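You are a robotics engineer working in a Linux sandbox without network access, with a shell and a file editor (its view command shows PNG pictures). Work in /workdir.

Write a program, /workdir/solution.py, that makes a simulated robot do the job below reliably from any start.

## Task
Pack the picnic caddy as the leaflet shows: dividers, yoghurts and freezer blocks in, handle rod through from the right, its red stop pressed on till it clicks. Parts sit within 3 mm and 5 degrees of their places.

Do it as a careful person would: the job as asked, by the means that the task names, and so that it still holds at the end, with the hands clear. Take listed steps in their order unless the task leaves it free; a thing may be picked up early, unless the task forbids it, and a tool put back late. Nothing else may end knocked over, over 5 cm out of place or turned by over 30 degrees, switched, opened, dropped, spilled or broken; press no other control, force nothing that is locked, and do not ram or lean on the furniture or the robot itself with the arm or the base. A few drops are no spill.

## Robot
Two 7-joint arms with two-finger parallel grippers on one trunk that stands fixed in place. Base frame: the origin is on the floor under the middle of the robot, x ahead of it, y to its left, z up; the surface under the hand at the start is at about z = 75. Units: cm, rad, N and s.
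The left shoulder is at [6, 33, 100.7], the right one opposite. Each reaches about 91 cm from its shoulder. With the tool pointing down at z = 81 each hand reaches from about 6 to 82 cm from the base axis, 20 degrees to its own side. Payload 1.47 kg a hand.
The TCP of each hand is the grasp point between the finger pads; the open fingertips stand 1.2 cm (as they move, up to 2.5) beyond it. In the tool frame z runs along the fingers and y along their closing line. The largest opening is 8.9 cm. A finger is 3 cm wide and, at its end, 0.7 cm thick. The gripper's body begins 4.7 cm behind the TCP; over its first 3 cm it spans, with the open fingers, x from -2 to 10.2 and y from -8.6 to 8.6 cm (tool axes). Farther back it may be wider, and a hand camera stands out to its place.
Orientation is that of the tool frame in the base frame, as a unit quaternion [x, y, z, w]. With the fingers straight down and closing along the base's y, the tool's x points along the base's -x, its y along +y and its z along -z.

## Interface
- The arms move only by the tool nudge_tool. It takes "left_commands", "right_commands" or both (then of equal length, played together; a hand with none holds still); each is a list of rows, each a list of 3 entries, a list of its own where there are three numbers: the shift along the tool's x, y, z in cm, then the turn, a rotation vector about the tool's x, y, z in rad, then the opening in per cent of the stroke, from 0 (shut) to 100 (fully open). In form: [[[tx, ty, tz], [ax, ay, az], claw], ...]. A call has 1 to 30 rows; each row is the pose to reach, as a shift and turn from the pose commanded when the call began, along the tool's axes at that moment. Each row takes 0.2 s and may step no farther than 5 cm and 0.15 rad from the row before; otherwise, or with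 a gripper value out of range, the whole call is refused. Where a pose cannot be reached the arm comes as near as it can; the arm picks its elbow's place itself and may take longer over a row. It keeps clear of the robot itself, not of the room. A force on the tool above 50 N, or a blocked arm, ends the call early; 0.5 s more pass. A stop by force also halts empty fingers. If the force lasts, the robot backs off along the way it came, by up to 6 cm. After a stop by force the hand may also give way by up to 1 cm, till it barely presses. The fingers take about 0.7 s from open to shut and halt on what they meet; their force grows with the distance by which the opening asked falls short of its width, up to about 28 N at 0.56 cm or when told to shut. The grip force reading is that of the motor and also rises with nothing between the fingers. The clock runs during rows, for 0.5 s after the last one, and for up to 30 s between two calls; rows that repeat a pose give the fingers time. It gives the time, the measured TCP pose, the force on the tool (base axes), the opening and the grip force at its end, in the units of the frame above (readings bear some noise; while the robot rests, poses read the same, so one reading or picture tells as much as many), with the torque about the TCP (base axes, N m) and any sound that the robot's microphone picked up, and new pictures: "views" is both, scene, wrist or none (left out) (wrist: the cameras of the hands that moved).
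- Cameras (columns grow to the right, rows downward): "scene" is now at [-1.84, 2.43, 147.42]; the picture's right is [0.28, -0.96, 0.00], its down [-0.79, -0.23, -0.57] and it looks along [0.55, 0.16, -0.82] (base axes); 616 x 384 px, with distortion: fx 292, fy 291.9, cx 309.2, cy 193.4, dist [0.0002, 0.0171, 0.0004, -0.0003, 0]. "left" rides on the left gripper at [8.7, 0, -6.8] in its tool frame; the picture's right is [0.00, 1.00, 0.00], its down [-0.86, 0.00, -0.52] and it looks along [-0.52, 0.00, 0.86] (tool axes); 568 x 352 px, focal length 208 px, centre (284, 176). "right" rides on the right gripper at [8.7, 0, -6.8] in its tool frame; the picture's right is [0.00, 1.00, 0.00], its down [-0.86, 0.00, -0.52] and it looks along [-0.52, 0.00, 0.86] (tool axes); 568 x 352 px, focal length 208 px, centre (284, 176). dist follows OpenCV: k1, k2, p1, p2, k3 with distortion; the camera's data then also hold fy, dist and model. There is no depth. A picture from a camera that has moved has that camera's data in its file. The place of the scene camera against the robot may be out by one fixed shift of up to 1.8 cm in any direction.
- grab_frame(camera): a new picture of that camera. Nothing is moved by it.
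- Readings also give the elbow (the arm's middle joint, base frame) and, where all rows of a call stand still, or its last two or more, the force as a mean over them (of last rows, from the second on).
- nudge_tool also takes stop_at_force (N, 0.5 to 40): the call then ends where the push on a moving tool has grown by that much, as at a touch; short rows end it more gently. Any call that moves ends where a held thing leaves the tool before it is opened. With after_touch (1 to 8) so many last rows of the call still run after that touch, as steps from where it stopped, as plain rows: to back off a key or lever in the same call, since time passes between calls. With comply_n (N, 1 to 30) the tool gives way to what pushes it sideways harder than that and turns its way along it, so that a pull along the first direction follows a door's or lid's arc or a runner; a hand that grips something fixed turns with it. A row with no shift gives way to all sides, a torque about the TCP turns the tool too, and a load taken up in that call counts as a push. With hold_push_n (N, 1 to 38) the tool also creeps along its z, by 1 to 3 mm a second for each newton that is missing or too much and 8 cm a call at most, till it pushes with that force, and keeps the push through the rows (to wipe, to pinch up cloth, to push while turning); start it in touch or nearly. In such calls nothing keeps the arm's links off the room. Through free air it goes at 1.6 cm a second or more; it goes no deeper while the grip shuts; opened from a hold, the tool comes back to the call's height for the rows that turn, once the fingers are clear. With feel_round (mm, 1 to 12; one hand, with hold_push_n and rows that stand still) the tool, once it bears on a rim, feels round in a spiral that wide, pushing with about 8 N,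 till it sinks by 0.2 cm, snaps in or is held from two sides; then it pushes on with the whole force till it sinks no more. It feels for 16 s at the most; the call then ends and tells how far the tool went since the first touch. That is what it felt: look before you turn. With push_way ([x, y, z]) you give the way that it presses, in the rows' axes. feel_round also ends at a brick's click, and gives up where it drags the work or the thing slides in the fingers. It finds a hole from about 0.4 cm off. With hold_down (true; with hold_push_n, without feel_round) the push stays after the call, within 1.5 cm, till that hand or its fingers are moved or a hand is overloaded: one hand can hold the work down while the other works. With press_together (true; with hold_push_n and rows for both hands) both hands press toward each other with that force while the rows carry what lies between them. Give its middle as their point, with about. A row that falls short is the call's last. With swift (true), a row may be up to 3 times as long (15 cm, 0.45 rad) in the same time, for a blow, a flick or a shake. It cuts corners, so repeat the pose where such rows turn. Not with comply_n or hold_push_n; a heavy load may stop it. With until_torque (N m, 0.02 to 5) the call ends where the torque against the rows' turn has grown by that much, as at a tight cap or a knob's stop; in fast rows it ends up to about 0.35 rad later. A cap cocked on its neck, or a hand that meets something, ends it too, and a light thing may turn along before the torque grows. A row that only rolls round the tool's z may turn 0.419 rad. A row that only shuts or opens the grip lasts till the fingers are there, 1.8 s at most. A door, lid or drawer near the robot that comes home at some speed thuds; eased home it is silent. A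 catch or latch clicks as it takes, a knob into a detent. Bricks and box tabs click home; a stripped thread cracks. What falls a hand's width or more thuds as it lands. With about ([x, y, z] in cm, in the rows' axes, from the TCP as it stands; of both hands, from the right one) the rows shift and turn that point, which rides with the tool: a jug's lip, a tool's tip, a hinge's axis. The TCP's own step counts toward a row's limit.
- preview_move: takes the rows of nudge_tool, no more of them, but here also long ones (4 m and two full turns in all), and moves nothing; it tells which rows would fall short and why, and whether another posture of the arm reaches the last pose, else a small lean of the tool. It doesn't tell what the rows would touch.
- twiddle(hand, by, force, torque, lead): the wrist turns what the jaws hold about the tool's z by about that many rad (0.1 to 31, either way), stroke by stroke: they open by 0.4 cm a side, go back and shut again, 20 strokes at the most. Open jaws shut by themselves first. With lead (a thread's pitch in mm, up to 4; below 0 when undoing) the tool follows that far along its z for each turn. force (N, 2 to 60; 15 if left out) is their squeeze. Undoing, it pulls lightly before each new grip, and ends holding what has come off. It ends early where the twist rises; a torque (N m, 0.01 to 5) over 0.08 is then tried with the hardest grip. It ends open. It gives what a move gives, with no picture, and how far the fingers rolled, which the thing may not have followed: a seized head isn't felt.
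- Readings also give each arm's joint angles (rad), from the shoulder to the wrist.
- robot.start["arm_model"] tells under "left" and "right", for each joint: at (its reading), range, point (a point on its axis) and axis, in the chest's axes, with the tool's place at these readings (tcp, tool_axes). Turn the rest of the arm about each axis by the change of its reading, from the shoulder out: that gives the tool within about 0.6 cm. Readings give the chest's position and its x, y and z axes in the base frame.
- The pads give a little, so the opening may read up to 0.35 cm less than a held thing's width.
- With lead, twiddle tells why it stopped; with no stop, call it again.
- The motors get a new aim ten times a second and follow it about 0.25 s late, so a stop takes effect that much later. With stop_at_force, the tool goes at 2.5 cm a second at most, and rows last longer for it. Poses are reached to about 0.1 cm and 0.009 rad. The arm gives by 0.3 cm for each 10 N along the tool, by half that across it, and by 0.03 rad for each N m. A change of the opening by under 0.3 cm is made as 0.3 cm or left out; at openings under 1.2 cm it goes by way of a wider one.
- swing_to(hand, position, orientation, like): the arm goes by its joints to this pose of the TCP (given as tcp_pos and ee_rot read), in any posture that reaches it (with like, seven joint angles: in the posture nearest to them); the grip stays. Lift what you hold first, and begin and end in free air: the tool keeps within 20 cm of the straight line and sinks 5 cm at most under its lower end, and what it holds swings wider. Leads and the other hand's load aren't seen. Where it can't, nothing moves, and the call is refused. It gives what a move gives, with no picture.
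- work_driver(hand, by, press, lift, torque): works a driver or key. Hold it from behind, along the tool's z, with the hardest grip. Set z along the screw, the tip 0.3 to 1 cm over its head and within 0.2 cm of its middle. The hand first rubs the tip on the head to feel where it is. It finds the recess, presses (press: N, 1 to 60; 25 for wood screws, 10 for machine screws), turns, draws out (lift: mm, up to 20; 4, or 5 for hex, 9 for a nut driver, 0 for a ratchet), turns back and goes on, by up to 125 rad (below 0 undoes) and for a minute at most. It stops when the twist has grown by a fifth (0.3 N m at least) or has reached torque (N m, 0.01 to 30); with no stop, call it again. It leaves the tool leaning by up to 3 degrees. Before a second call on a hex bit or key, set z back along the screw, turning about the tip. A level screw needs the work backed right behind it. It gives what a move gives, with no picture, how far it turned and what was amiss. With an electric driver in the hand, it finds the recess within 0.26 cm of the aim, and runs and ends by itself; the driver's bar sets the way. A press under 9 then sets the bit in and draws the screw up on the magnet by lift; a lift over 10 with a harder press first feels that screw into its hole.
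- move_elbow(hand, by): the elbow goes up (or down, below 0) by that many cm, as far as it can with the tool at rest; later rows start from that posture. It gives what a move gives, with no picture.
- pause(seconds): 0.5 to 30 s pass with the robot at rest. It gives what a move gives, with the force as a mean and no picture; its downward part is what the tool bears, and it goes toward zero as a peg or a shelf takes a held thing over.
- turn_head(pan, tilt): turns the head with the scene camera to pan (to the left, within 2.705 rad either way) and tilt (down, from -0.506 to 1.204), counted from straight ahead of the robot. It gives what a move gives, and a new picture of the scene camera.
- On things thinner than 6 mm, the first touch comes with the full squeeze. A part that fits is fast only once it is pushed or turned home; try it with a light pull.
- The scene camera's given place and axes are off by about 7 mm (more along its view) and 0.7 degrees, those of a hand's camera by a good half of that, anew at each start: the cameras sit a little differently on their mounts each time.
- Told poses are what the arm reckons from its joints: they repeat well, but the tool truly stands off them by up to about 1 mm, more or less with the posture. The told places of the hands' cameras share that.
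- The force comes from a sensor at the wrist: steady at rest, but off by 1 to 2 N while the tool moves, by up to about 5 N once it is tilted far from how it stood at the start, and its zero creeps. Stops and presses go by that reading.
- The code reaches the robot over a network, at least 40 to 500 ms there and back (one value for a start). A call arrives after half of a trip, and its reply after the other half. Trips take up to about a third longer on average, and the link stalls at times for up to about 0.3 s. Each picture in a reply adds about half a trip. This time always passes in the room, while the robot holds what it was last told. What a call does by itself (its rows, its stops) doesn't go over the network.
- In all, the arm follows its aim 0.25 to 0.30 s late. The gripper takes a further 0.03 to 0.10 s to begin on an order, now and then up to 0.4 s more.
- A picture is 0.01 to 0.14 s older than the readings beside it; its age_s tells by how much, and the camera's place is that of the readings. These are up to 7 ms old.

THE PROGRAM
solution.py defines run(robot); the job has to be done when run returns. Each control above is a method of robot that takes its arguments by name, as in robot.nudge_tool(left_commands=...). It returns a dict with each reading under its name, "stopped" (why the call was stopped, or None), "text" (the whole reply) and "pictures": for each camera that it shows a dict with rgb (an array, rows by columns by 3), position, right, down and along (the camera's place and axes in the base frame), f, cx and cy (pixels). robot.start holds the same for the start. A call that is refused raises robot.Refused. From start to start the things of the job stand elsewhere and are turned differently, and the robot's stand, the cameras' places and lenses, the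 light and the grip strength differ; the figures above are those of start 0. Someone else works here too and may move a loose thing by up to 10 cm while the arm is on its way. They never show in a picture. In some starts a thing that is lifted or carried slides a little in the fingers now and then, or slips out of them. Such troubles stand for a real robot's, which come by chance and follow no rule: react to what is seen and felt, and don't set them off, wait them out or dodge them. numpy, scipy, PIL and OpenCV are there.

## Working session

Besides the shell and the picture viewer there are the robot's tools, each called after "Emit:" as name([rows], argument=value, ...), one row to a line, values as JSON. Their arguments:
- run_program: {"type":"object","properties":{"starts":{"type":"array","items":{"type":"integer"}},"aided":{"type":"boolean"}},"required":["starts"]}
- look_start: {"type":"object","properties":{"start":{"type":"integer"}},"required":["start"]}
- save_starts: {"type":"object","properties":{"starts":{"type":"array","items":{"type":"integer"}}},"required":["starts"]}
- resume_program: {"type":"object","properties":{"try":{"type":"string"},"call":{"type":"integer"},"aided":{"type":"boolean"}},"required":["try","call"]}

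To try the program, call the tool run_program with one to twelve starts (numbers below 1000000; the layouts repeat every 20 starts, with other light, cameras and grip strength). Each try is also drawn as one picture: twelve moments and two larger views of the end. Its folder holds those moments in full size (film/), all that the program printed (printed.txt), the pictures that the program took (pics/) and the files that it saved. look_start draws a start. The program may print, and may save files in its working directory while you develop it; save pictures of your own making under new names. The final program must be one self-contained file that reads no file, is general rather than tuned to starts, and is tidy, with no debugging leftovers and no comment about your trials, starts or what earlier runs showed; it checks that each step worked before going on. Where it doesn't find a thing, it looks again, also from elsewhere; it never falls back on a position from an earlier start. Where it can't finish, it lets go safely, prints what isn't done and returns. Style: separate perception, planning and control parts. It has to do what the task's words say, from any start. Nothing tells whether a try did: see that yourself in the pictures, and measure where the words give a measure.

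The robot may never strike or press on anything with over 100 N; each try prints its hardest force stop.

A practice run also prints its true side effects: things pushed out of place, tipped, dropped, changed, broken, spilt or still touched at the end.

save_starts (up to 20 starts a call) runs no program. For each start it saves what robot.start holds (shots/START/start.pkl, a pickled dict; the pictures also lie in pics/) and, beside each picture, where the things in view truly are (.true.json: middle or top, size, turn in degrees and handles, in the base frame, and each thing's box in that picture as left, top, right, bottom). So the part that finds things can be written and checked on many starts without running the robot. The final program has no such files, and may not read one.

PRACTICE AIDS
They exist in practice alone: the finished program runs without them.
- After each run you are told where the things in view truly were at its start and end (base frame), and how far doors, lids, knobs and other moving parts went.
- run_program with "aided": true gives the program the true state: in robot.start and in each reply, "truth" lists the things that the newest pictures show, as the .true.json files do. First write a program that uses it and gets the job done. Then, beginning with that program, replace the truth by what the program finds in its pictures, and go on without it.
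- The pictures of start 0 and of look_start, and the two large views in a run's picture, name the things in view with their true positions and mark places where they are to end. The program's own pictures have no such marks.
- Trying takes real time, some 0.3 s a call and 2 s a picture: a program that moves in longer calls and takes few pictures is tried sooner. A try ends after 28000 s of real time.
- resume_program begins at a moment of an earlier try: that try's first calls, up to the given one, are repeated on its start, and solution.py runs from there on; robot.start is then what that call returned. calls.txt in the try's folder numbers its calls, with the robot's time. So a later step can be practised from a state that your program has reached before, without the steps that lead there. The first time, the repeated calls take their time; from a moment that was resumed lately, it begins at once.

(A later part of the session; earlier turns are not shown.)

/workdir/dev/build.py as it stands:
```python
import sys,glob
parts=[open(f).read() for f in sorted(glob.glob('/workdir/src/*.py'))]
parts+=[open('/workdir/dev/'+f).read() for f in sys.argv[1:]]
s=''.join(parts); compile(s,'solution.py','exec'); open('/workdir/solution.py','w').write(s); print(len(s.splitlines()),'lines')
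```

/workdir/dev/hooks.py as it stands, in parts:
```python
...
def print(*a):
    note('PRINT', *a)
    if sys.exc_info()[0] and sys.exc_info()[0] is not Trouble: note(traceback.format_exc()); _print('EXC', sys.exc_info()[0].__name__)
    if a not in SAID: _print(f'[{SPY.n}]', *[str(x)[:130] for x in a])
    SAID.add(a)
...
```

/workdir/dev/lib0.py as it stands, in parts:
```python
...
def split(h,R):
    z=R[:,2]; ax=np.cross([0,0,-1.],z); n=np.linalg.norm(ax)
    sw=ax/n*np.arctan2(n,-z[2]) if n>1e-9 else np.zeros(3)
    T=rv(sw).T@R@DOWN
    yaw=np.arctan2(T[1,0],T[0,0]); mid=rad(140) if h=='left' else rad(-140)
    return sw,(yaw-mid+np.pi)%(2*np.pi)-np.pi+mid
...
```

```bash
cd /workdir && cat src/e_plan.py
```

```text
# ======================================================================================
# Planning: reach, clearance and paths
# ======================================================================================

SHOULDERS = {'left': np.array([6, 33, 100.7]), 'right': np.array([6, -33, 100.7])}
SIDES = {'left': 1, 'right': -1}
OTHER = {'left': 'right', 'right': 'left'}
UPPER_ARM, FOREARM, FOREARM_BEND, WRIST_OFFSET, WRIST_LENGTH = 29.8, 35.1, 0.222, 7.6, 24.7
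EASY_STRETCH, LONGEST_STRETCH = 58.0, 63.3
TABLE_HALF_LENGTH = 62
TOOL_DOWN = pose(matrix=np.diag([-1.0, 1, -1]))


def pointing(position, yaw, pitch=0.0):
    """A tool pose that points down; its camera looks toward yaw, raised by pitch."""
    return shift(*position) @ turn(Z, yaw) @ turn(Y, -pitch) @ TOOL_DOWN


def lean_and_yaw(tool):
    lean = unit(np.cross(-Z, tool[:3, 2])) * np.radians(angle_between(-Z, tool[:3, 2]))
    return lean, yaw_of(rotation(-lean) @ (tool @ TOOL_DOWN)[:3, :3])


def posture(hand, tool):
    """The wrist, the elbow and the last joint's angle, with the elbow on top."""
    along, shoulder = tool[:3, 2], SHOULDERS[hand]
    wrist = flange = tool[:3, 3] - WRIST_LENGTH * along - shoulder
    for _ in range(4):
        span, normal = np.linalg.norm(wrist), unit(np.cross(Z, wrist))
        cosine = (span ** 2 + FOREARM ** 2 - UPPER_ARM ** 2) / (2 * span * FOREARM)
        from_elbow = rotation(normal * np.arccos(np.clip(cosine, -1, 1))) @ unit(wrist)
        hinge = np.cross(rotation(normal * FOREARM_BEND) @ from_elbow, along)
        hinge = unit(np.sign(hinge @ normal) * hinge + 0.3 * (normal - (normal @ along) * along))
        wrist = flange - WRIST_OFFSET * np.cross(along, hinge)
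    roll = SIDES[hand] * np.degrees(np.arctan2(hinge @ tool[:3, 0], -hinge @ tool[:3, 1]))
    return shoulder + wrist, shoulder + wrist - FOREARM * from_elbow, float(roll)


def stretch(hand, tool):
    return float(np.linalg.norm(posture(hand, tool)[0] - SHOULDERS[hand]))


def strain(hand, tool):
    """0 where the arm holds this pose with ease, 1 at the limit of what it should be asked."""
    wrist, _, roll = posture(hand, tool)
    span, overhang = np.linalg.norm(wrist - SHOULDERS[hand]), np.linalg.norm((wrist - SHOULDERS[hand])[:2])
    return max(0.0, (span - EASY_STRETCH) / (LONGEST_STRETCH - EASY_STRETCH), (26 - span) / 10, (14 - overhang) / 10,
               (abs(roll) - 125) / 35)


def bearing(hand, spot):
    return float(np.degrees(np.arctan2(*(np.asarray(spot) - SHOULDERS[hand])[1::-1])))


def nearer_hand(spot):
    return min(HANDS, key=lambda hand: np.linalg.norm(spot - SHOULDERS[hand]))


def within_reach(hand, tool):
    """The pose, drawn in toward the shoulder as far as the arm needs."""
    inward = unit((SHOULDERS[hand] - tool[:3, 3]) * [1, 1, 0])
    options = [moved(tool, way * inward) for way in range(0, 40, 2)]
    return next((option for option in options if strain(hand, option) < 0.75), tool)


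def raised(hand, tool, most):
    """The pose, raised by as much as the arm reaches, up to a limit."""
    options = [moved(tool, rise * Z) for rise in np.arange(most, 0, -2)]
    return next((option for option in options if stretch(hand, option) < LONGEST_STRETCH - 1.5), tool)


def parking_pose(table, hand, aside):
    """A pose over a hand's own side; where the table ends, it goes back toward the robot instead."""
    x, y, _ = table.trays[HANDS.index(hand)].pose[:3, 3]
    spot = np.array([np.clip(x, 40, 48), SIDES[hand] * max(abs(y) + 8, 35 + aside), TABLE_TOP + 29])
    beyond = max(0.0, abs(apply(inverse(table.frame), spot)[0]) - TABLE_HALF_LENGTH)
    spot -= [min(beyond, 10), SIDES[hand] * beyond, 0]
    return pointing(spot, bearing(hand, spot) + SIDES[hand] * 120)


def limbs(hand, tool, opening, elbow=None):
    """Balls, as rows of x, y, z and radius, that enclose a gripper and its forearm."""
    wrist, planned_elbow, _ = posture(hand, tool)
    elbow = planned_elbow if elbow is None else elbow
    balls = [(8.5, 0, -7.7, 2.9), (4.5, 0, -10, 2), (-1, 0, -10, 5), (0, 0, -17, 5), (0, 0, -WRIST_LENGTH, 5.5)]
    for side in (-1, 1):
        balls += [(0, side * (opening / 2 + 0.3), 0.5, 2.2), (0, side * (2.6 + 0.33 * opening), -5.5, 3.2)]
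    balls = np.array(balls)
    balls[:, :3] = apply(tool, balls[:, :3])
    return np.vstack([balls, np.c_[np.linspace(wrist, elbow, 6), np.full(6, 6.0)]])


def gap_between(balls, others):
    distances = np.linalg.norm(balls[:, None, :3] - others[:, :3], axis=2)
    return float((distances - balls[:, 3:] - others[:, 3]).min())


def extent(hand, tools, opening, bodies):
    """Points in the tool frame of a gripper and of whatever it holds."""
    held = [apply(inverse(tools[hand]) @ body.at(tools), body.shape.skeleton)
            for body in bodies if holder(body) == hand]
    return np.vstack([gripper_shape(round(opening, 1)).skeleton, *held])


def separation(a, b, relative, limit):
    """The gap between two shapes, counted up to a limit; relative is the first one's pose in the other's frame."""
    least = limit
    for shape, other, transform in ((a, b, relative), (b, a, inverse(relative))):
        points = apply(transform, shape.skeleton)
        points = points[((points > other.low - limit) & (points < other.high + limit)).all(1)]
        if len(points):
            least = min(least, float(other.depth(points).min()))
    return least


def clearance(shape, frame, obstacles, limit=1.5):
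    """The gap between a shape at a pose and some resting bodies, counted up to a limit."""
    return min(separation(shape, body.shape, inverse(body.at()) @ frame, limit) for body in obstacles)


def upward(tool):
    """The most nearly upward direction in which the pads can slide off what lies between them."""
    return unit(Z - tool[2, 1] * tool[:3, 1])


def room_for(tool, opening, obstacles):
    """The gripper's least gap from the obstacles and the table, on its way down to a pose."""
    shape = gripper_shape(round(opening, 1))
    above_table = apply(tool, shape.skeleton)[:, 2].min() - TABLE_TOP
    gaps = [clearance(shape, moved(tool, rise * upward(tool)), obstacles) for rise in (0, 1.5, 3.5, 6)]
    return min(above_table, *gaps)


class Skyline:
    """The height that a hand and its load have to keep over each spot of the table."""

    CELL, CORNER, SIZE = 0.5, np.array([-20.0, -110.0]), (280, 440)
    SIDEWAYS, ABOVE = 2.0, 1.8
    LEAST = TABLE_TOP + 10.3  # a yoghurt may have been put anywhere

    def __init__(self, obstacles):
        solids = [apply(body.at(), corners) for body in obstacles for corners in body.shape.corners]
        heights = np.zeros(self.SIZE, 'f4')
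        for corners in sorted(solids, key=lambda corners: corners[:, 2].max()):
            outline = cv2.convexHull(self.cells(corners)[:, ::-1].astype(np.int32))
            cv2.fillConvexPoly(heights, outline, float(corners[:, 2].max()))
        width = 2 * round(self.SIDEWAYS / self.CELL) + 1
        disc = cv2.getStructuringElement(cv2.MORPH_ELLIPSE, (width, width))
        self.heights = np.maximum(cv2.dilate(heights, disc), self.LEAST) + self.ABOVE

    def cells(self, points):
        cells = np.round((np.asarray(points)[..., :2] - self.CORNER) / self.CELL).astype(int)
        return np.clip(cells, 0, np.array(self.SIZE) - 1)

    def over(self, frame, points):
        """A frame, raised by as much as some points in it need to be clear."""
        points = apply(frame, points)
        return moved(frame, max(0.0, (self.heights[tuple(self.cells(points).T)] - points[:, 2]).max()) * Z)


def line(start, goal, step, turning=None):
    """Poses from one to another; turning is roughly the change of yaw, if it isn't the least."""
    (lean0, yaw0), (lean1, yaw1) = lean_and_yaw(start), lean_and_yaw(goal)
    sweep = wrap(yaw1 - yaw0) if turning is None else turning + wrap(yaw1 - yaw0 - turning)
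    way = goal[:3, 3] - start[:3, 3]
    count = max(np.linalg.norm(way) / step, (np.radians(abs(sweep)) + np.linalg.norm(lean1 - lean0)) / 0.135)
    return [pose(start[:3, 3] + t * way, rotation(lean0 + t * (lean1 - lean0))) @ turn(Z, yaw0 + t * sweep) @ TOOL_DOWN
            for t in np.linspace(0, 1, max(1, int(np.ceil(count))) + 1)[1:]]


def flight(start, goal, turning, points, skyline, bulge, step=4.0):
    """Poses from start to goal: straight up, across above the skyline, and straight down.

    The way across is bent by the bulge.
    """
    across = [start] + line(start, goal, 2.0, turning)
    across = [moved(frame, bulge * np.sin(phase)) for frame, phase in zip(across, np.linspace(0, np.pi, len(across)))]
    heights = np.array([skyline.over(frame, points)[2, 3] for frame in across])
    for _ in heights:
        heights[1:-1] = np.maximum(heights[1:-1], np.maximum(heights[2:], heights[:-2]) - 2.0)
    heights = np.minimum(np.maximum.accumulate(heights), np.maximum.accumulate(heights[::-1])[::-1])
    across = [moved(frame, (height - frame[2, 3]) * Z) for frame, height in zip(across, heights)]
    corners = [across[0], across[0], *across[1:], across[-1], goal]
    poses = [start]
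    for corner in corners:
        poses += line(poses[-1], corner, step)
    return thinned(poses, step)


def thinned(poses, step):
    """Drop poses that the rows can skip; a repeated pose stays, as a rest at a corner."""
    result = [poses[0]]
    for here, after in zip(poses[1:], poses[2:]):
        distance, angle = gap(result[-1], after)
        if distance > step + 0.2 or angle > 7.8 or min(gap(here, after)[0], gap(here, result[-1])[0]) < 1e-6:
            result.append(here)
    return result[1:] + [poses[-1]]


def outlooks(eye, target):
    """Tool poses, each with a cost, whose camera sits near the eye and has the target below the fingers."""
    ahead = np.array([-np.sin(0.42), 0, np.cos(0.42)])
    for swing, scale, rise in product((0, 12, -12, 30, -30), (1, 1.25, 0.8), (0, 5)):
        sight = apply(turn(Z, swing), target - eye) * scale - rise * Z
        for twist in (0, 20, -20, 40, -40, 60, -60):
            tool = pointing((0, 0, 0), np.degrees(np.arctan2(sight[1], sight[0])) + twist,
                            angle_between(-Z, sight) - np.degrees(0.42))
            aim = tool[:3, :3] @ ahead
            tool = turn(unit(np.cross(aim, sight)), max(0.0, angle_between(aim, sight) - 15)) @ tool
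            cost = abs(twist) / 100 + abs(swing) / 60 + abs(scale - 1) + rise / 25
            yield cost, moved(tool, target - sight - apply(tool, CAMERA_PLACE))
```

```bash
cd /workdir && sleep 420; cut -c1-170 /tmp/allmock.txt
```

```text
0 calls 308 [] gap 1.73  block, -strain -1.35 he kit, room -0.05 top on, hands 1.50 ivider, 31 cL*6 sL sL sL lL fL fR gL gL gR oL oL oR rL rR*2 rL*6 sL
1 calls 293 [] gap 0.93  block, -strain -1.54 he kit, room -0.05 top on, hands 1.50 ivider, 29 sL sL sL lL fL fR gL gL gL oL oL oR rL rR*4 rL*8 sL
2 calls 287 [] gap 0.97 oghurt, -strain -1.05 oghurt, room -0.05 top on, hands 0.73 oghurt, 62 sL sL sL lL fR/24 fR gL gR/12 gR/12 oL oL/12 oR rL rR*3 rL*7 sL
3 calls 303 [] gap 2.12  block, -strain -1.25 he kit, room -0.05 top on, hands 1.50 ivider, 29 cL*9 sL sL sL lL fL fR gL gL gR oL oL oR rL rR*1 rL*5 sL
4 calls 306 [] gap 0.79 ivider, -strain -0.92 oghurt, room -0.05 top on, hands 0.31 ivider, 44 cL*5 sL sL sL lL fL/12 fR/12 gL gL gL/24 oL oL oL rL rR*1 rL*5 sL
5 calls 291 [] gap 1.23 he rod, -strain -1.12 he kit, room -0.05 top on, hands 0.61 he rod, 40 sL sL sL lL fR fR gL gR gR oL oR oR rL rR*6 rL*10 sL
6 calls 299 [] gap 2.80 he rod, -strain -1.50 he kit, room -0.05 top on, hands 1.50 ivider, 28 cL*13 sL sL sL lL fR fR gR gR gR oR oR oR rL rR*5 rL*9 sL
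7 calls 293 [] gap 1.23 he rod, -strain -0.90  block, room -0.05 top on, hands 0.61 he rod, 52 sL sL sL lL fR/24 fR gL gL/12 gL/24 oL oL oR rL rR*6 rL*10 sL
8 calls 301 [] gap 2.71 he rod, -strain -0.88 he kit, room -0.05 top on, hands 1.50 ivider, 29 cL*6 sL sL sL lL fR fR gL gR gR oL oR oR rL rR*2 rL*6 sL
9 calls 290 [] gap 1.49  block, -strain -1.20 he kit, room -0.05 top on, hands 1.50 ivider, 26 sL sL sL lL fL fR gL gL gL oL oL oL rL rR*6 rL*10 sL
10 calls 301 [] gap 1.75 he rod, -strain -1.52 he kit, room -0.05 top on, hands 1.05 he rod, 29 cL*6 sL sL sL lL fR fR gR gR gR oR oR oR rL rR*2 rL*6 sL
11 calls 299 [] gap 1.86  block, -strain -1.28 he kit, room -0.05 top on, hands 1.50 ivider, 28 cL*9 sL sL sL lL fL fL gL gL gL oL oL oL rL rR*1 rL*5 sL
12 calls 299 [] gap 0.55 oghurt, -strain -1.08 he kit, room -0.05 top on, hands 0.61 he rod, 28 cL*12 sL sL sL lL fR fR gL gR gR oL oR oR rL rR*4 rL*8 sL
13 calls 293 [] gap 1.71 ivider, -strain -0.78 he kit, room -0.05 top on, hands 1.50 ivider, 27 sL sL sL lL fR fR gL gR gR oL oR oR rL rR*5 rL*9 sL
14 calls 282 [] gap 0.79 ivider, -strain -1.12 he kit, room -0.05 top on, hands 0.31 ivider, 44 sL sL sL lL fR fR gL gR gR oL oL oL rR rL*7 sL
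15 calls 292 [] gap 1.23 he rod, -strain -1.26 he kit, room -0.05 top on, hands 0.61 he rod, 52 sL sL sL lL fR/24 fR gL gR/12 gR/12 oL oL oR rL rR*1 rL*5 sL
16 calls 299 [] gap 2.27 he rod, -strain -1.01 he kit, room -0.05 top on, hands 1.50 ivider, 47 cL*8 sL sL sL lL fR fR gL gR gR oL oL oL rL rR*1 rL*5 sL
17 calls 306 [] gap 0.97 oghurt, -strain -1.10 he kit, room -0.05 top on, hands 0.61 he rod, 30 cL*10 sL sL sL lL fR fR gL gR gR oL oR oR rL rR*2 rL*6 sL
18 calls 310 [] gap 1.70 ivider, -strain -1.26 he kit, room -0.05 top on, hands 1.50 ivider, 29 cL*7 sL sL sL lL fL/12 fR gL gL gR oL oL oR rL rR*-0 rL*4 sL
19 calls 305 [] gap 1.23 he rod, -strain -1.11 he kit, room -0.05 top on, hands 0.61 he rod, 27 cL*7 sL sL sL lL fR fR gL gR gR oL oR oR rL rR*3 rL*7 sL
```

```bash
cd /workdir && python dev/build.py && python -m py_compile solution.py && grep -n "open(\|pickle\|truth\|SPY\|note('" solution.py | head; awk 'length>120' solution.py | wc -l; tail -4 solution.py; cp solution.py old/final_041.py; ls runs/040_start272/film | head -20
```

```text
2528 lines
0

def run(robot):
    undone = Job(robot).do()
    print('Not done: ' + '; '.join(undone) if undone else 'The caddy is packed.')
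00_729s.png
01_758s.png
02_798s.png
03_841s.png
04_886s.png
05_938s.png
06_988s.png
07_1042s.png
08_1100s.png
09_1161s.png
10_1228s.png
11_1230s.png
```

Emit:
run_program(starts=[1000,1001,1002,1003,1004])

```text
start 1000: the program ran to its end; ended at 1092 s after 504 calls; force stops 0; side effects: none; picture: runs/041_start1000/film.png
truly, at the start (base frame, cm): wooden picnic caddy middle [45.5, 18.0, 82.8], turned 130.0 degrees; short divider middle [42.7, 58.4, 77.8], turned -90.0 degrees; short divider middle [42.7, 43.6, 77.8], turned -90.0 degrees; short divider middle [37.7, 58.4, 77.8], turned -90.0 degrees; long divider middle [47.5, 51.0, 77.8], turned -90.0 degrees; handle rod middle [32.3, 51.0, 77.0], turned -74.0 degrees; sealed grape yoghurt middle [43.0, -1.2, 80.3], turned -89.0 degrees; sealed grape yoghurt middle [43.2, -8.8, 80.3], turned -89.0 degrees; sealed grape yoghurt middle [43.4, -16.4, 80.3], turned -89.0 degrees; blue freezer block middle [43.5, -24.0, 80.2], turned -89.0 degrees; sealed orange yoghurt middle [33.8, -1.4, 80.3], turned -89.0 degrees; sealed orange yoghurt middle [34.0, -9.0, 80.3], turned -89.0 degrees; sealed orange yoghurt middle [34.2, -16.6, 80.3], turned -89.0 degrees; blue freezer block middle [34.3, -24.2, 80.2], turned -89.0 degrees; red end stop middle [37.3, 43.6, 76.3], turned -90.0 degrees; right caddy tray middle [38.7, -12.7, 75.6], turned -89.0 degrees
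truly, at the end (base frame, cm): wooden picnic caddy middle [45.4, 17.9, 82.8], turned -91.0 degrees; short divider middle [45.4, 12.2, 78.1], turned 179.0 degrees; short divider middle [45.5, 23.6, 78.1], turned -1.0 degrees; short divider middle [45.4, 17.9, 78.1], turned 179.0 degrees; long divider middle [45.4, 17.9, 78.1], turned -91.0 degrees; handle rod middle [45.4, 17.8, 88.9], turned -1.0 degrees; sealed grape yoghurt middle [48.3, 15.0, 80.6], turned -91.0 degrees; sealed grape yoghurt middle [48.3, 26.4, 80.6], turned -91.0 degrees; sealed grape yoghurt middle [48.2, 9.5, 80.6], turned -91.0 degrees; blue freezer block middle [42.6, 15.2, 80.5], turned -88.0 degrees; sealed orange yoghurt middle [42.7, 26.5, 80.6], turned -91.0 degrees; sealed orange yoghurt middle [42.7, 20.8, 80.6], turned -92.0 degrees; sealed orange yoghurt middle [42.5, 9.5, 80.6], turned -91.0 degrees; blue freezer block middle [48.5, 20.7, 80.5], turned -93.0 degrees; red end stop middle [45.6, 31.0, 88.9], turned -1.0 degrees; left caddy tray middle [39.4, 51.0, 75.9], turned -90.0 degrees
press the stop on: the stop is not between the fingers
The caddy is packed.

start 1001: the program ran to its end; ended at 920 s after 443 calls; force stops 0; side effects: none; picture: runs/041_start1001/film.png
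truly, at the start (base frame, cm): wooden picnic caddy middle [46.4, 20.5, 82.8], turned -86.0 degrees; short divider middle [42.6, 57.2, 77.8], turned -90.0 degrees; short divider middle [42.5, 42.4, 77.8], turned -90.0 degrees; short divider middle [37.6, 57.2, 77.8], turned -90.0 degrees; long divider middle [47.3, 49.7, 77.8], turned -90.0 degrees; handle rod middle [32.1, 49.9, 77.0], turned -75.0 degrees; sealed grape yoghurt middle [42.9, 0.2, 80.3], turned -90.0 degrees; sealed grape yoghurt middle [42.9, -7.4, 80.3], turned -90.0 degrees; sealed grape yoghurt middle [42.9, -15.0, 80.3], turned -90.0 degrees; blue freezer block middle [42.8, -22.6, 80.2], turned -90.0 degrees; sealed orange yoghurt middle [33.7, 0.3, 80.3], turned -90.0 degrees; sealed orange yoghurt middle [33.7, -7.3, 80.3], turned -90.0 degrees; sealed orange yoghurt middle [33.7, -14.9, 80.3], turned -90.0 degrees; blue freezer block middle [33.6, -22.5, 80.2], turned -90.0 degrees; red end stop middle [37.1, 42.4, 76.3], turned -90.0 degrees; left caddy tray middle [39.3, 49.8, 75.9], turned -90.0 degrees
truly, at the end (base frame, cm): wooden picnic caddy middle [46.6, 20.5, 82.8], turned -85.0 degrees; short divider middle [46.1, 26.2, 78.1], turned 5.0 degrees; short divider middle [46.6, 20.5, 78.1], turned -175.0 degrees; short divider middle [47.1, 14.9, 78.1], turned -175.0 degrees; long divider middle [46.6, 20.5, 78.1], turned 95.0 degrees; handle rod middle [46.6, 20.4, 88.9], turned 17.0 degrees; sealed grape yoghurt middle [49.7, 17.9, 80.6], turned -86.0 degrees; sealed grape yoghurt middle [48.7, 29.2, 80.6], turned -85.0 degrees; sealed grape yoghurt middle [50.2, 12.4, 80.6], turned -85.0 degrees; blue freezer block middle [43.9, 17.5, 80.5], turned -86.0 degrees; sealed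 orange yoghurt middle [43.6, 23.1, 80.6], turned -86.0 degrees; sealed orange yoghurt middle [43.0, 28.7, 80.6], turned -86.0 degrees; sealed orange yoghurt middle [44.6, 11.7, 80.6], turned -85.0 degrees; blue freezer block middle [49.3, 23.6, 80.5], turned -87.0 degrees; red end stop middle [45.5, 33.6, 88.9], turned 5.0 degrees; left caddy tray middle [39.3, 49.8, 75.9], turned -90.0 degrees
The caddy is packed.

start 1002: the program ran to its end; ended at 1021 s after 431 calls; force stops 0; side effects: none; picture: runs/041_start1002/film.png
truly, at the start (base frame, cm): wooden picnic caddy middle [60.6, 9.9, 82.8], turned -88.0 degrees; short divider middle [56.7, 48.9, 77.8], turned -93.0 degrees; short divider middle [56.0, 34.1, 77.8], turned -93.0 degrees; short divider middle [51.7, 49.1, 77.8], turned -93.0 degrees; long divider middle [61.1, 41.2, 77.8], turned -93.0 degrees; handle rod middle [45.9, 42.0, 77.0], turned -77.0 degrees; sealed grape yoghurt middle [57.7, -11.0, 80.3], turned -87.0 degrees; sealed grape yoghurt middle [58.1, -18.5, 80.3], turned -87.0 degrees; sealed grape yoghurt middle [58.4, -26.1, 80.3], turned -87.0 degrees; blue freezer block middle [58.8, -33.7, 80.2], turned -87.0 degrees; sealed orange yoghurt middle [48.5, -11.4, 80.3], turned -87.0 degrees; sealed orange yoghurt middle [48.9, -19.0, 80.3], turned -87.0 degrees; sealed orange yoghurt middle [49.2, -26.6, 80.3], turned -87.0 degrees; blue freezer block middle [49.6, -34.2, 80.2], turned -87.0 degrees; red end stop middle [50.6, 34.3, 76.3], turned -93.0 degrees; right caddy tray middle [53.6, -22.6, 75.6], turned -87.0 degrees
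truly, at the end (base frame, cm): wooden picnic caddy middle [60.6, 10.3, 82.8], turned -89.0 degrees; short divider middle [60.7, 10.3, 78.1], turned 1.0 degrees; short divider middle [60.5, 16.0, 78.1], turned 1.0 degrees; short divider middle [60.8, 4.6, 78.1], turned 1.0 degrees; long divider middle [60.6, 10.3, 78.1], turned 91.0 degrees; handle rod middle [60.6, 10.1, 88.9], turned 0.0 degrees; sealed grape yoghurt middle [63.3, 18.8, 80.6], turned -89.0 degrees; sealed grape yoghurt middle [63.5, 7.6, 80.6], turned -89.0 degrees; sealed grape yoghurt middle [63.7, 1.8, 80.6], turned -89.0 degrees; blue freezer block middle [63.5, 13.2, 80.5], turned -87.0 degrees; sealed orange yoghurt middle [57.6, 18.7, 80.6], turned -89.0 degrees; sealed orange yoghurt middle [57.9, 13.0, 80.6], turned -89.0 degrees; sealed orange yoghurt middle [58.0, 1.8, 80.6], turned -89.0 degrees; blue freezer block middle [57.9, 7.4, 80.5], turned -89.0 degrees; red end stop middle [60.3, 23.3, 88.9], turned 1.0 degrees; left caddy tray middle [53.1, 41.6, 75.9], turned -93.0 degrees
The caddy is packed.

start 1003: the program ran to its end; ended at 1459 s after 565 calls; force stops 0; side effects: none; picture: runs/041_start1003/film.png
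truly, at the start (base frame, cm): wooden picnic caddy middle [52.6, 18.5, 82.8], turned -101.0 degrees; short divider middle [47.2, 56.3, 77.8], turned -94.0 degrees; short divider middle [46.2, 41.6, 77.8], turned -94.0 degrees; short divider middle [42.2, 56.7, 77.8], turned -94.0 degrees; long divider middle [51.5, 48.6, 77.8], turned -94.0 degrees; handle rod middle [36.3, 49.6, 77.0], turned -78.0 degrees; sealed grape yoghurt middle [48.5, -2.2, 80.3], turned -90.0 degrees; sealed grape yoghurt middle [48.5, -9.8, 80.3], turned -90.0 degrees; sealed grape yoghurt middle [48.5, -17.4, 80.3], turned -90.0 degrees; blue freezer block middle [48.5, -25.0, 80.2], turned -90.0 degrees; sealed orange yoghurt middle [39.3, -2.2, 80.3], turned -90.0 degrees; sealed orange yoghurt middle [39.3, -9.8, 80.3], turned -90.0 degrees; sealed orange yoghurt middle [39.3, -17.4, 80.3], turned -90.0 degrees; blue freezer block middle [39.3, -25.0, 80.2], turned -90.0 degrees; red end stop middle [40.8, 41.9, 76.3], turned -94.0 degrees; right caddy tray middle [43.9, -13.6, 75.6], turned -90.0 degrees
truly, at the end (base frame, cm): wooden picnic caddy middle [49.2, 18.6, 82.8], turned -89.0 degrees; short divider middle [49.2, 24.3, 78.1], turned 1.0 degrees; short divider middle [49.2, 18.6, 78.1], turned -179.0 degrees; short divider middle [49.3, 12.9, 78.1], turned -179.0 degrees; long divider middle [49.3, 18.6, 78.1], turned -89.0 degrees; handle rod middle [49.2, 18.4, 88.9], turned 1.0 degrees; sealed grape yoghurt middle [52.1, 15.8, 80.6], turned -90.0 degrees; sealed grape yoghurt middle [52.0, 27.3, 80.6], turned -90.0 degrees; sealed grape yoghurt middle [52.3, 10.1, 80.6], turned -94.0 degrees; blue freezer block middle [46.4, 15.7, 80.5], turned -89.0 degrees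; sealed orange yoghurt middle [46.4, 27.1, 80.6], turned -91.0 degrees; sealed orange yoghurt middle [46.4, 21.4, 80.6], turned -90.0 degrees; sealed orange yoghurt middle [46.5, 10.0, 80.6], turned -91.0 degrees; blue freezer block middle [52.1, 21.4, 80.5], turned -90.0 degrees; red end stop middle [49.1, 31.6, 88.9], turned 1.0 degrees; left caddy tray middle [43.5, 49.2, 75.9], turned -94.0 degrees
The caddy is packed.

start 1004: the program ran to its end; ended at 947 s after 446 calls; force stops 0; side effects: none; picture: runs/041_start1004/film.png
truly, at the start (base frame, cm): wooden picnic caddy middle [58.8, 16.9, 82.8], turned -170.0 degrees; short divider middle [56.6, 64.2, 77.8], turned -89.0 degrees; short divider middle [57.0, 49.4, 77.8], turned -89.0 degrees; short divider middle [51.6, 64.1, 77.8], turned -89.0 degrees; long divider middle [61.6, 57.0, 77.8], turned -89.0 degrees; handle rod middle [46.4, 56.6, 77.0], turned -73.0 degrees; sealed grape yoghurt middle [59.1, 1.4, 80.3], turned -90.0 degrees; sealed grape yoghurt middle [59.1, -6.2, 80.3], turned -90.0 degrees; sealed grape yoghurt middle [59.1, -13.8, 80.3], turned -90.0 degrees; blue freezer block middle [59.1, -21.4, 80.2], turned -90.0 degrees; sealed orange yoghurt middle [49.9, 1.4, 80.3], turned -90.0 degrees; sealed orange yoghurt middle [49.9, -6.2, 80.3], turned -90.0 degrees; sealed orange yoghurt middle [49.9, -13.8, 80.3], turned -90.0 degrees; blue freezer block middle [49.9, -21.4, 80.2], turned -90.0 degrees; red end stop middle [51.6, 49.3, 76.3], turned -89.0 degrees; right caddy tray middle [54.5, -10.0, 75.6], turned -90.0 degrees
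truly, at the end (base frame, cm): wooden picnic caddy middle [58.9, 19.6, 82.8], turned -89.0 degrees; short divider middle [58.9, 19.6, 78.1], turned 1.0 degrees; short divider middle [58.9, 25.3, 78.1], turned 1.0 degrees; short divider middle [59.0, 13.9, 78.1], turned 1.0 degrees; long divider middle [58.9, 19.6, 78.1], turned 91.0 degrees; handle rod middle [58.9, 19.4, 88.9], turned 2.0 degrees; sealed grape yoghurt middle [61.7, 28.1, 80.6], turned -89.0 degrees; sealed grape yoghurt middle [61.9, 16.8, 80.6], turned -90.0 degrees; sealed grape yoghurt middle [62.0, 11.3, 80.6], turned -89.0 degrees; blue freezer block middle [56.2, 16.8, 80.5], turned -88.0 degrees; sealed orange yoghurt middle [56.1, 22.4, 80.6], turned -89.0 degrees; sealed orange yoghurt middle [56.0, 28.0, 80.6], turned -90.0 degrees; sealed orange yoghurt middle [56.3, 11.2, 80.6], turned -90.0 degrees; blue freezer block middle [61.9, 22.4, 80.5], turned -91.0 degrees; red end stop middle [58.7, 32.6, 88.9], turned 1.0 degrees; left caddy tray middle [53.6, 56.7, 75.9], turned -89.0 degrees
The caddy is packed.
```

```bash
cd /workdir && cat > dev/measure.py <<'EOF'
"""stdin lines: start; caddy x y yaw; 3 short (x y yaw); long; rod (x y); grape x3 (x y); block (x y yaw); orange x3; block; stop"""
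import sys, numpy as np
for ln in sys.stdin:
    if not ln.strip(): continue
    g = [np.array(s.split(), float) for s in ln.split(';')]
    start, c, P = int(g[0][0]), g[1], g[2:]
    kinds = 'S S S L R G G G B O O O B T'.split()
    cells = dict(S=[(x, 0) for x in (-5.68, 0, 5.68)], L=[(0, 0)], R=[(0.04, 0)], T=[(-13.2, 0)], B=[(-2.84, 2.84), (2.84, -2.84)],
                 G=[(x, 2.84) for x in (-8.52, 2.84, 8.52)], O=[(x, -2.84) for x in (-8.52, -2.84, 8.52)])
    def offs(yaw, ks):
        a = np.radians(yaw); R = np.array([[np.cos(a), np.sin(a)], [-np.sin(a), np.cos(a)]])
        return [min(((np.linalg.norm(R @ (p[:2] - c[:2]) - q), q) for q in cells[k])) for k, p in zip(kinds, P) if k in ks]
    yaw = min(c[2] + np.linspace(-.5, .5, 11), key=lambda y: sum(d * d for d, _ in offs(y, 'ST')))
    o = offs(yaw, 'SLRGBOT')
    distinct = len({(k, q) for k, (_, q) in zip(kinds, o)}) == 14
    turn = [abs((p[2] - yaw + 45) % 90 - 45) for k, p in zip(kinds, P) if k == 'B']
    print(start, 'yaw', round(yaw, 1), 'all places' if distinct else 'PLACE MISSING', 'worst', *[f"{k}:{max(d for kk, (d, _) in zip(kinds, o) if kk == k):.2f}" for k in 'SLGOBRT'], 'block turn', np.round(turn, 1))
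EOF
python dev/measure.py <<'EOF'
1000; 45.4 17.9 -91; 45.4 12.2; 45.5 23.6; 45.4 17.9; 45.4 17.9; 45.4 17.8; 48.3 15.0; 48.3 26.4; 48.2 9.5; 42.6 15.2 -88; 42.7 26.5; 42.7 20.8; 42.5 9.5; 48.5 20.7 -93; 45.6 31.0
1001; 46.6 20.5 -85; 46.1 26.2; 46.6 20.5; 47.1 14.9; 46.6 20.5; 46.6 20.4; 49.7 17.9; 48.7 29.2; 50.2 12.4; 43.9 17.5 -86; 43.6 23.1; 43.0 28.7; 44.6 11.7; 49.3 23.6 -87; 45.5 33.6
1002; 60.6 10.3 -89; 60.7 10.3; 60.5 16.0; 60.8 4.6; 60.6 10.3; 60.6 10.1; 63.3 18.8; 63.5 7.6; 63.7 1.8; 63.5 13.2 -87; 57.6 18.7; 57.9 13.0; 58.0 1.8; 57.9 7.4 -89; 60.3 23.3
1003; 49.2 18.6 -89; 49.2 24.3; 49.2 18.6; 49.3 12.9; 49.3 18.6; 49.2 18.4; 52.1 15.8; 52.0 27.3; 52.3 10.1; 46.4 15.7 -89; 46.4 27.1; 46.4 21.4; 46.5 10.0; 52.1 21.4 -90; 49.1 31.6
1004; 58.9 19.6 -89; 58.9 19.6; 58.9 25.3; 59.0 13.9; 58.9 19.6; 58.9 19.4; 61.7 28.1; 61.9 16.8; 62.0 11.3; 56.2 16.8 -88; 56.1 22.4; 56.0 28.0; 56.3 11.2; 61.9 22.4 -91; 58.7 32.6
EOF
cat dev/mont.py; ls runs/041_start1000 runs/041_start1000/pics | head -20; wc -l runs/041_start100*/calls.txt; head -5 runs/041_start1003/calls.txt
```

```text
1000 yaw -90.8 all places worst S:0.08 L:0.00 G:0.18 O:0.10 B:0.22 R:0.06 T:0.10 block turn [2.8 2.2]
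1001 yaw -85.1 all places worst S:0.06 L:0.00 G:0.15 O:0.12 B:0.13 R:0.06 T:0.06 block turn [0.9 1.9]
1002 yaw -88.6 all places worst S:0.10 L:0.00 G:0.11 O:0.22 B:0.13 R:0.16 T:0.20 block turn [1.6 0.4]
1003 yaw -89.5 all places worst S:0.05 L:0.10 G:0.19 O:0.11 B:0.11 R:0.16 T:0.20 block turn [0.5 0.5]
1004 yaw -89.2 all places worst S:0.08 L:0.00 G:0.23 O:0.20 B:0.22 R:0.16 T:0.20 block turn [1.2 1.8]
import sys
from PIL import Image
# usage: mont.py out cols scale rot files...
out,cols,sc,rot=sys.argv[1],int(sys.argv[2]),float(sys.argv[3]),int(sys.argv[4]); fs=sys.argv[5:]
ims=[Image.open(f).convert('RGB') for f in fs]
ims=[i.rotate(rot) if i.size==(568,352) else i for i in ims]
w=int(max(i.size[0] for i in ims)*sc);h=int(max(i.size[1] for i in ims)*sc)
W=Image.new('RGB',(w*cols,h*((len(ims)+cols-1)//cols)))
for k,i in enumerate(ims): W.paste(i.resize((int(i.size[0]*sc),int(i.size[1]*sc)),Image.BICUBIC),(w*(k%cols),h*(k//cols)))
W.save(out)
runs/041_start1000:
calls.txt
film
film.png
pics
printed.txt
solution.py

runs/041_start1000/pics:
000_left.json
000_left.png
000_right.json
000_right.png
000_scene.json
000_scene.png
001_scene.json
001_scene.png
002_left.json
002_left.png
003_right.json
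  504 runs/041_start1000/calls.txt
  443 runs/041_start1001/calls.txt
  431 runs/041_start1002/calls.txt
  565 runs/041_start1003/calls.txt
  446 runs/041_start1004/calls.txt
 2389 total
1 0.2 s grab_frame
2 0.9 s grab_frame
3 1.6 s grab_frame
4 5.4 s nudge_tool
5 5.8 s grab_frame
```

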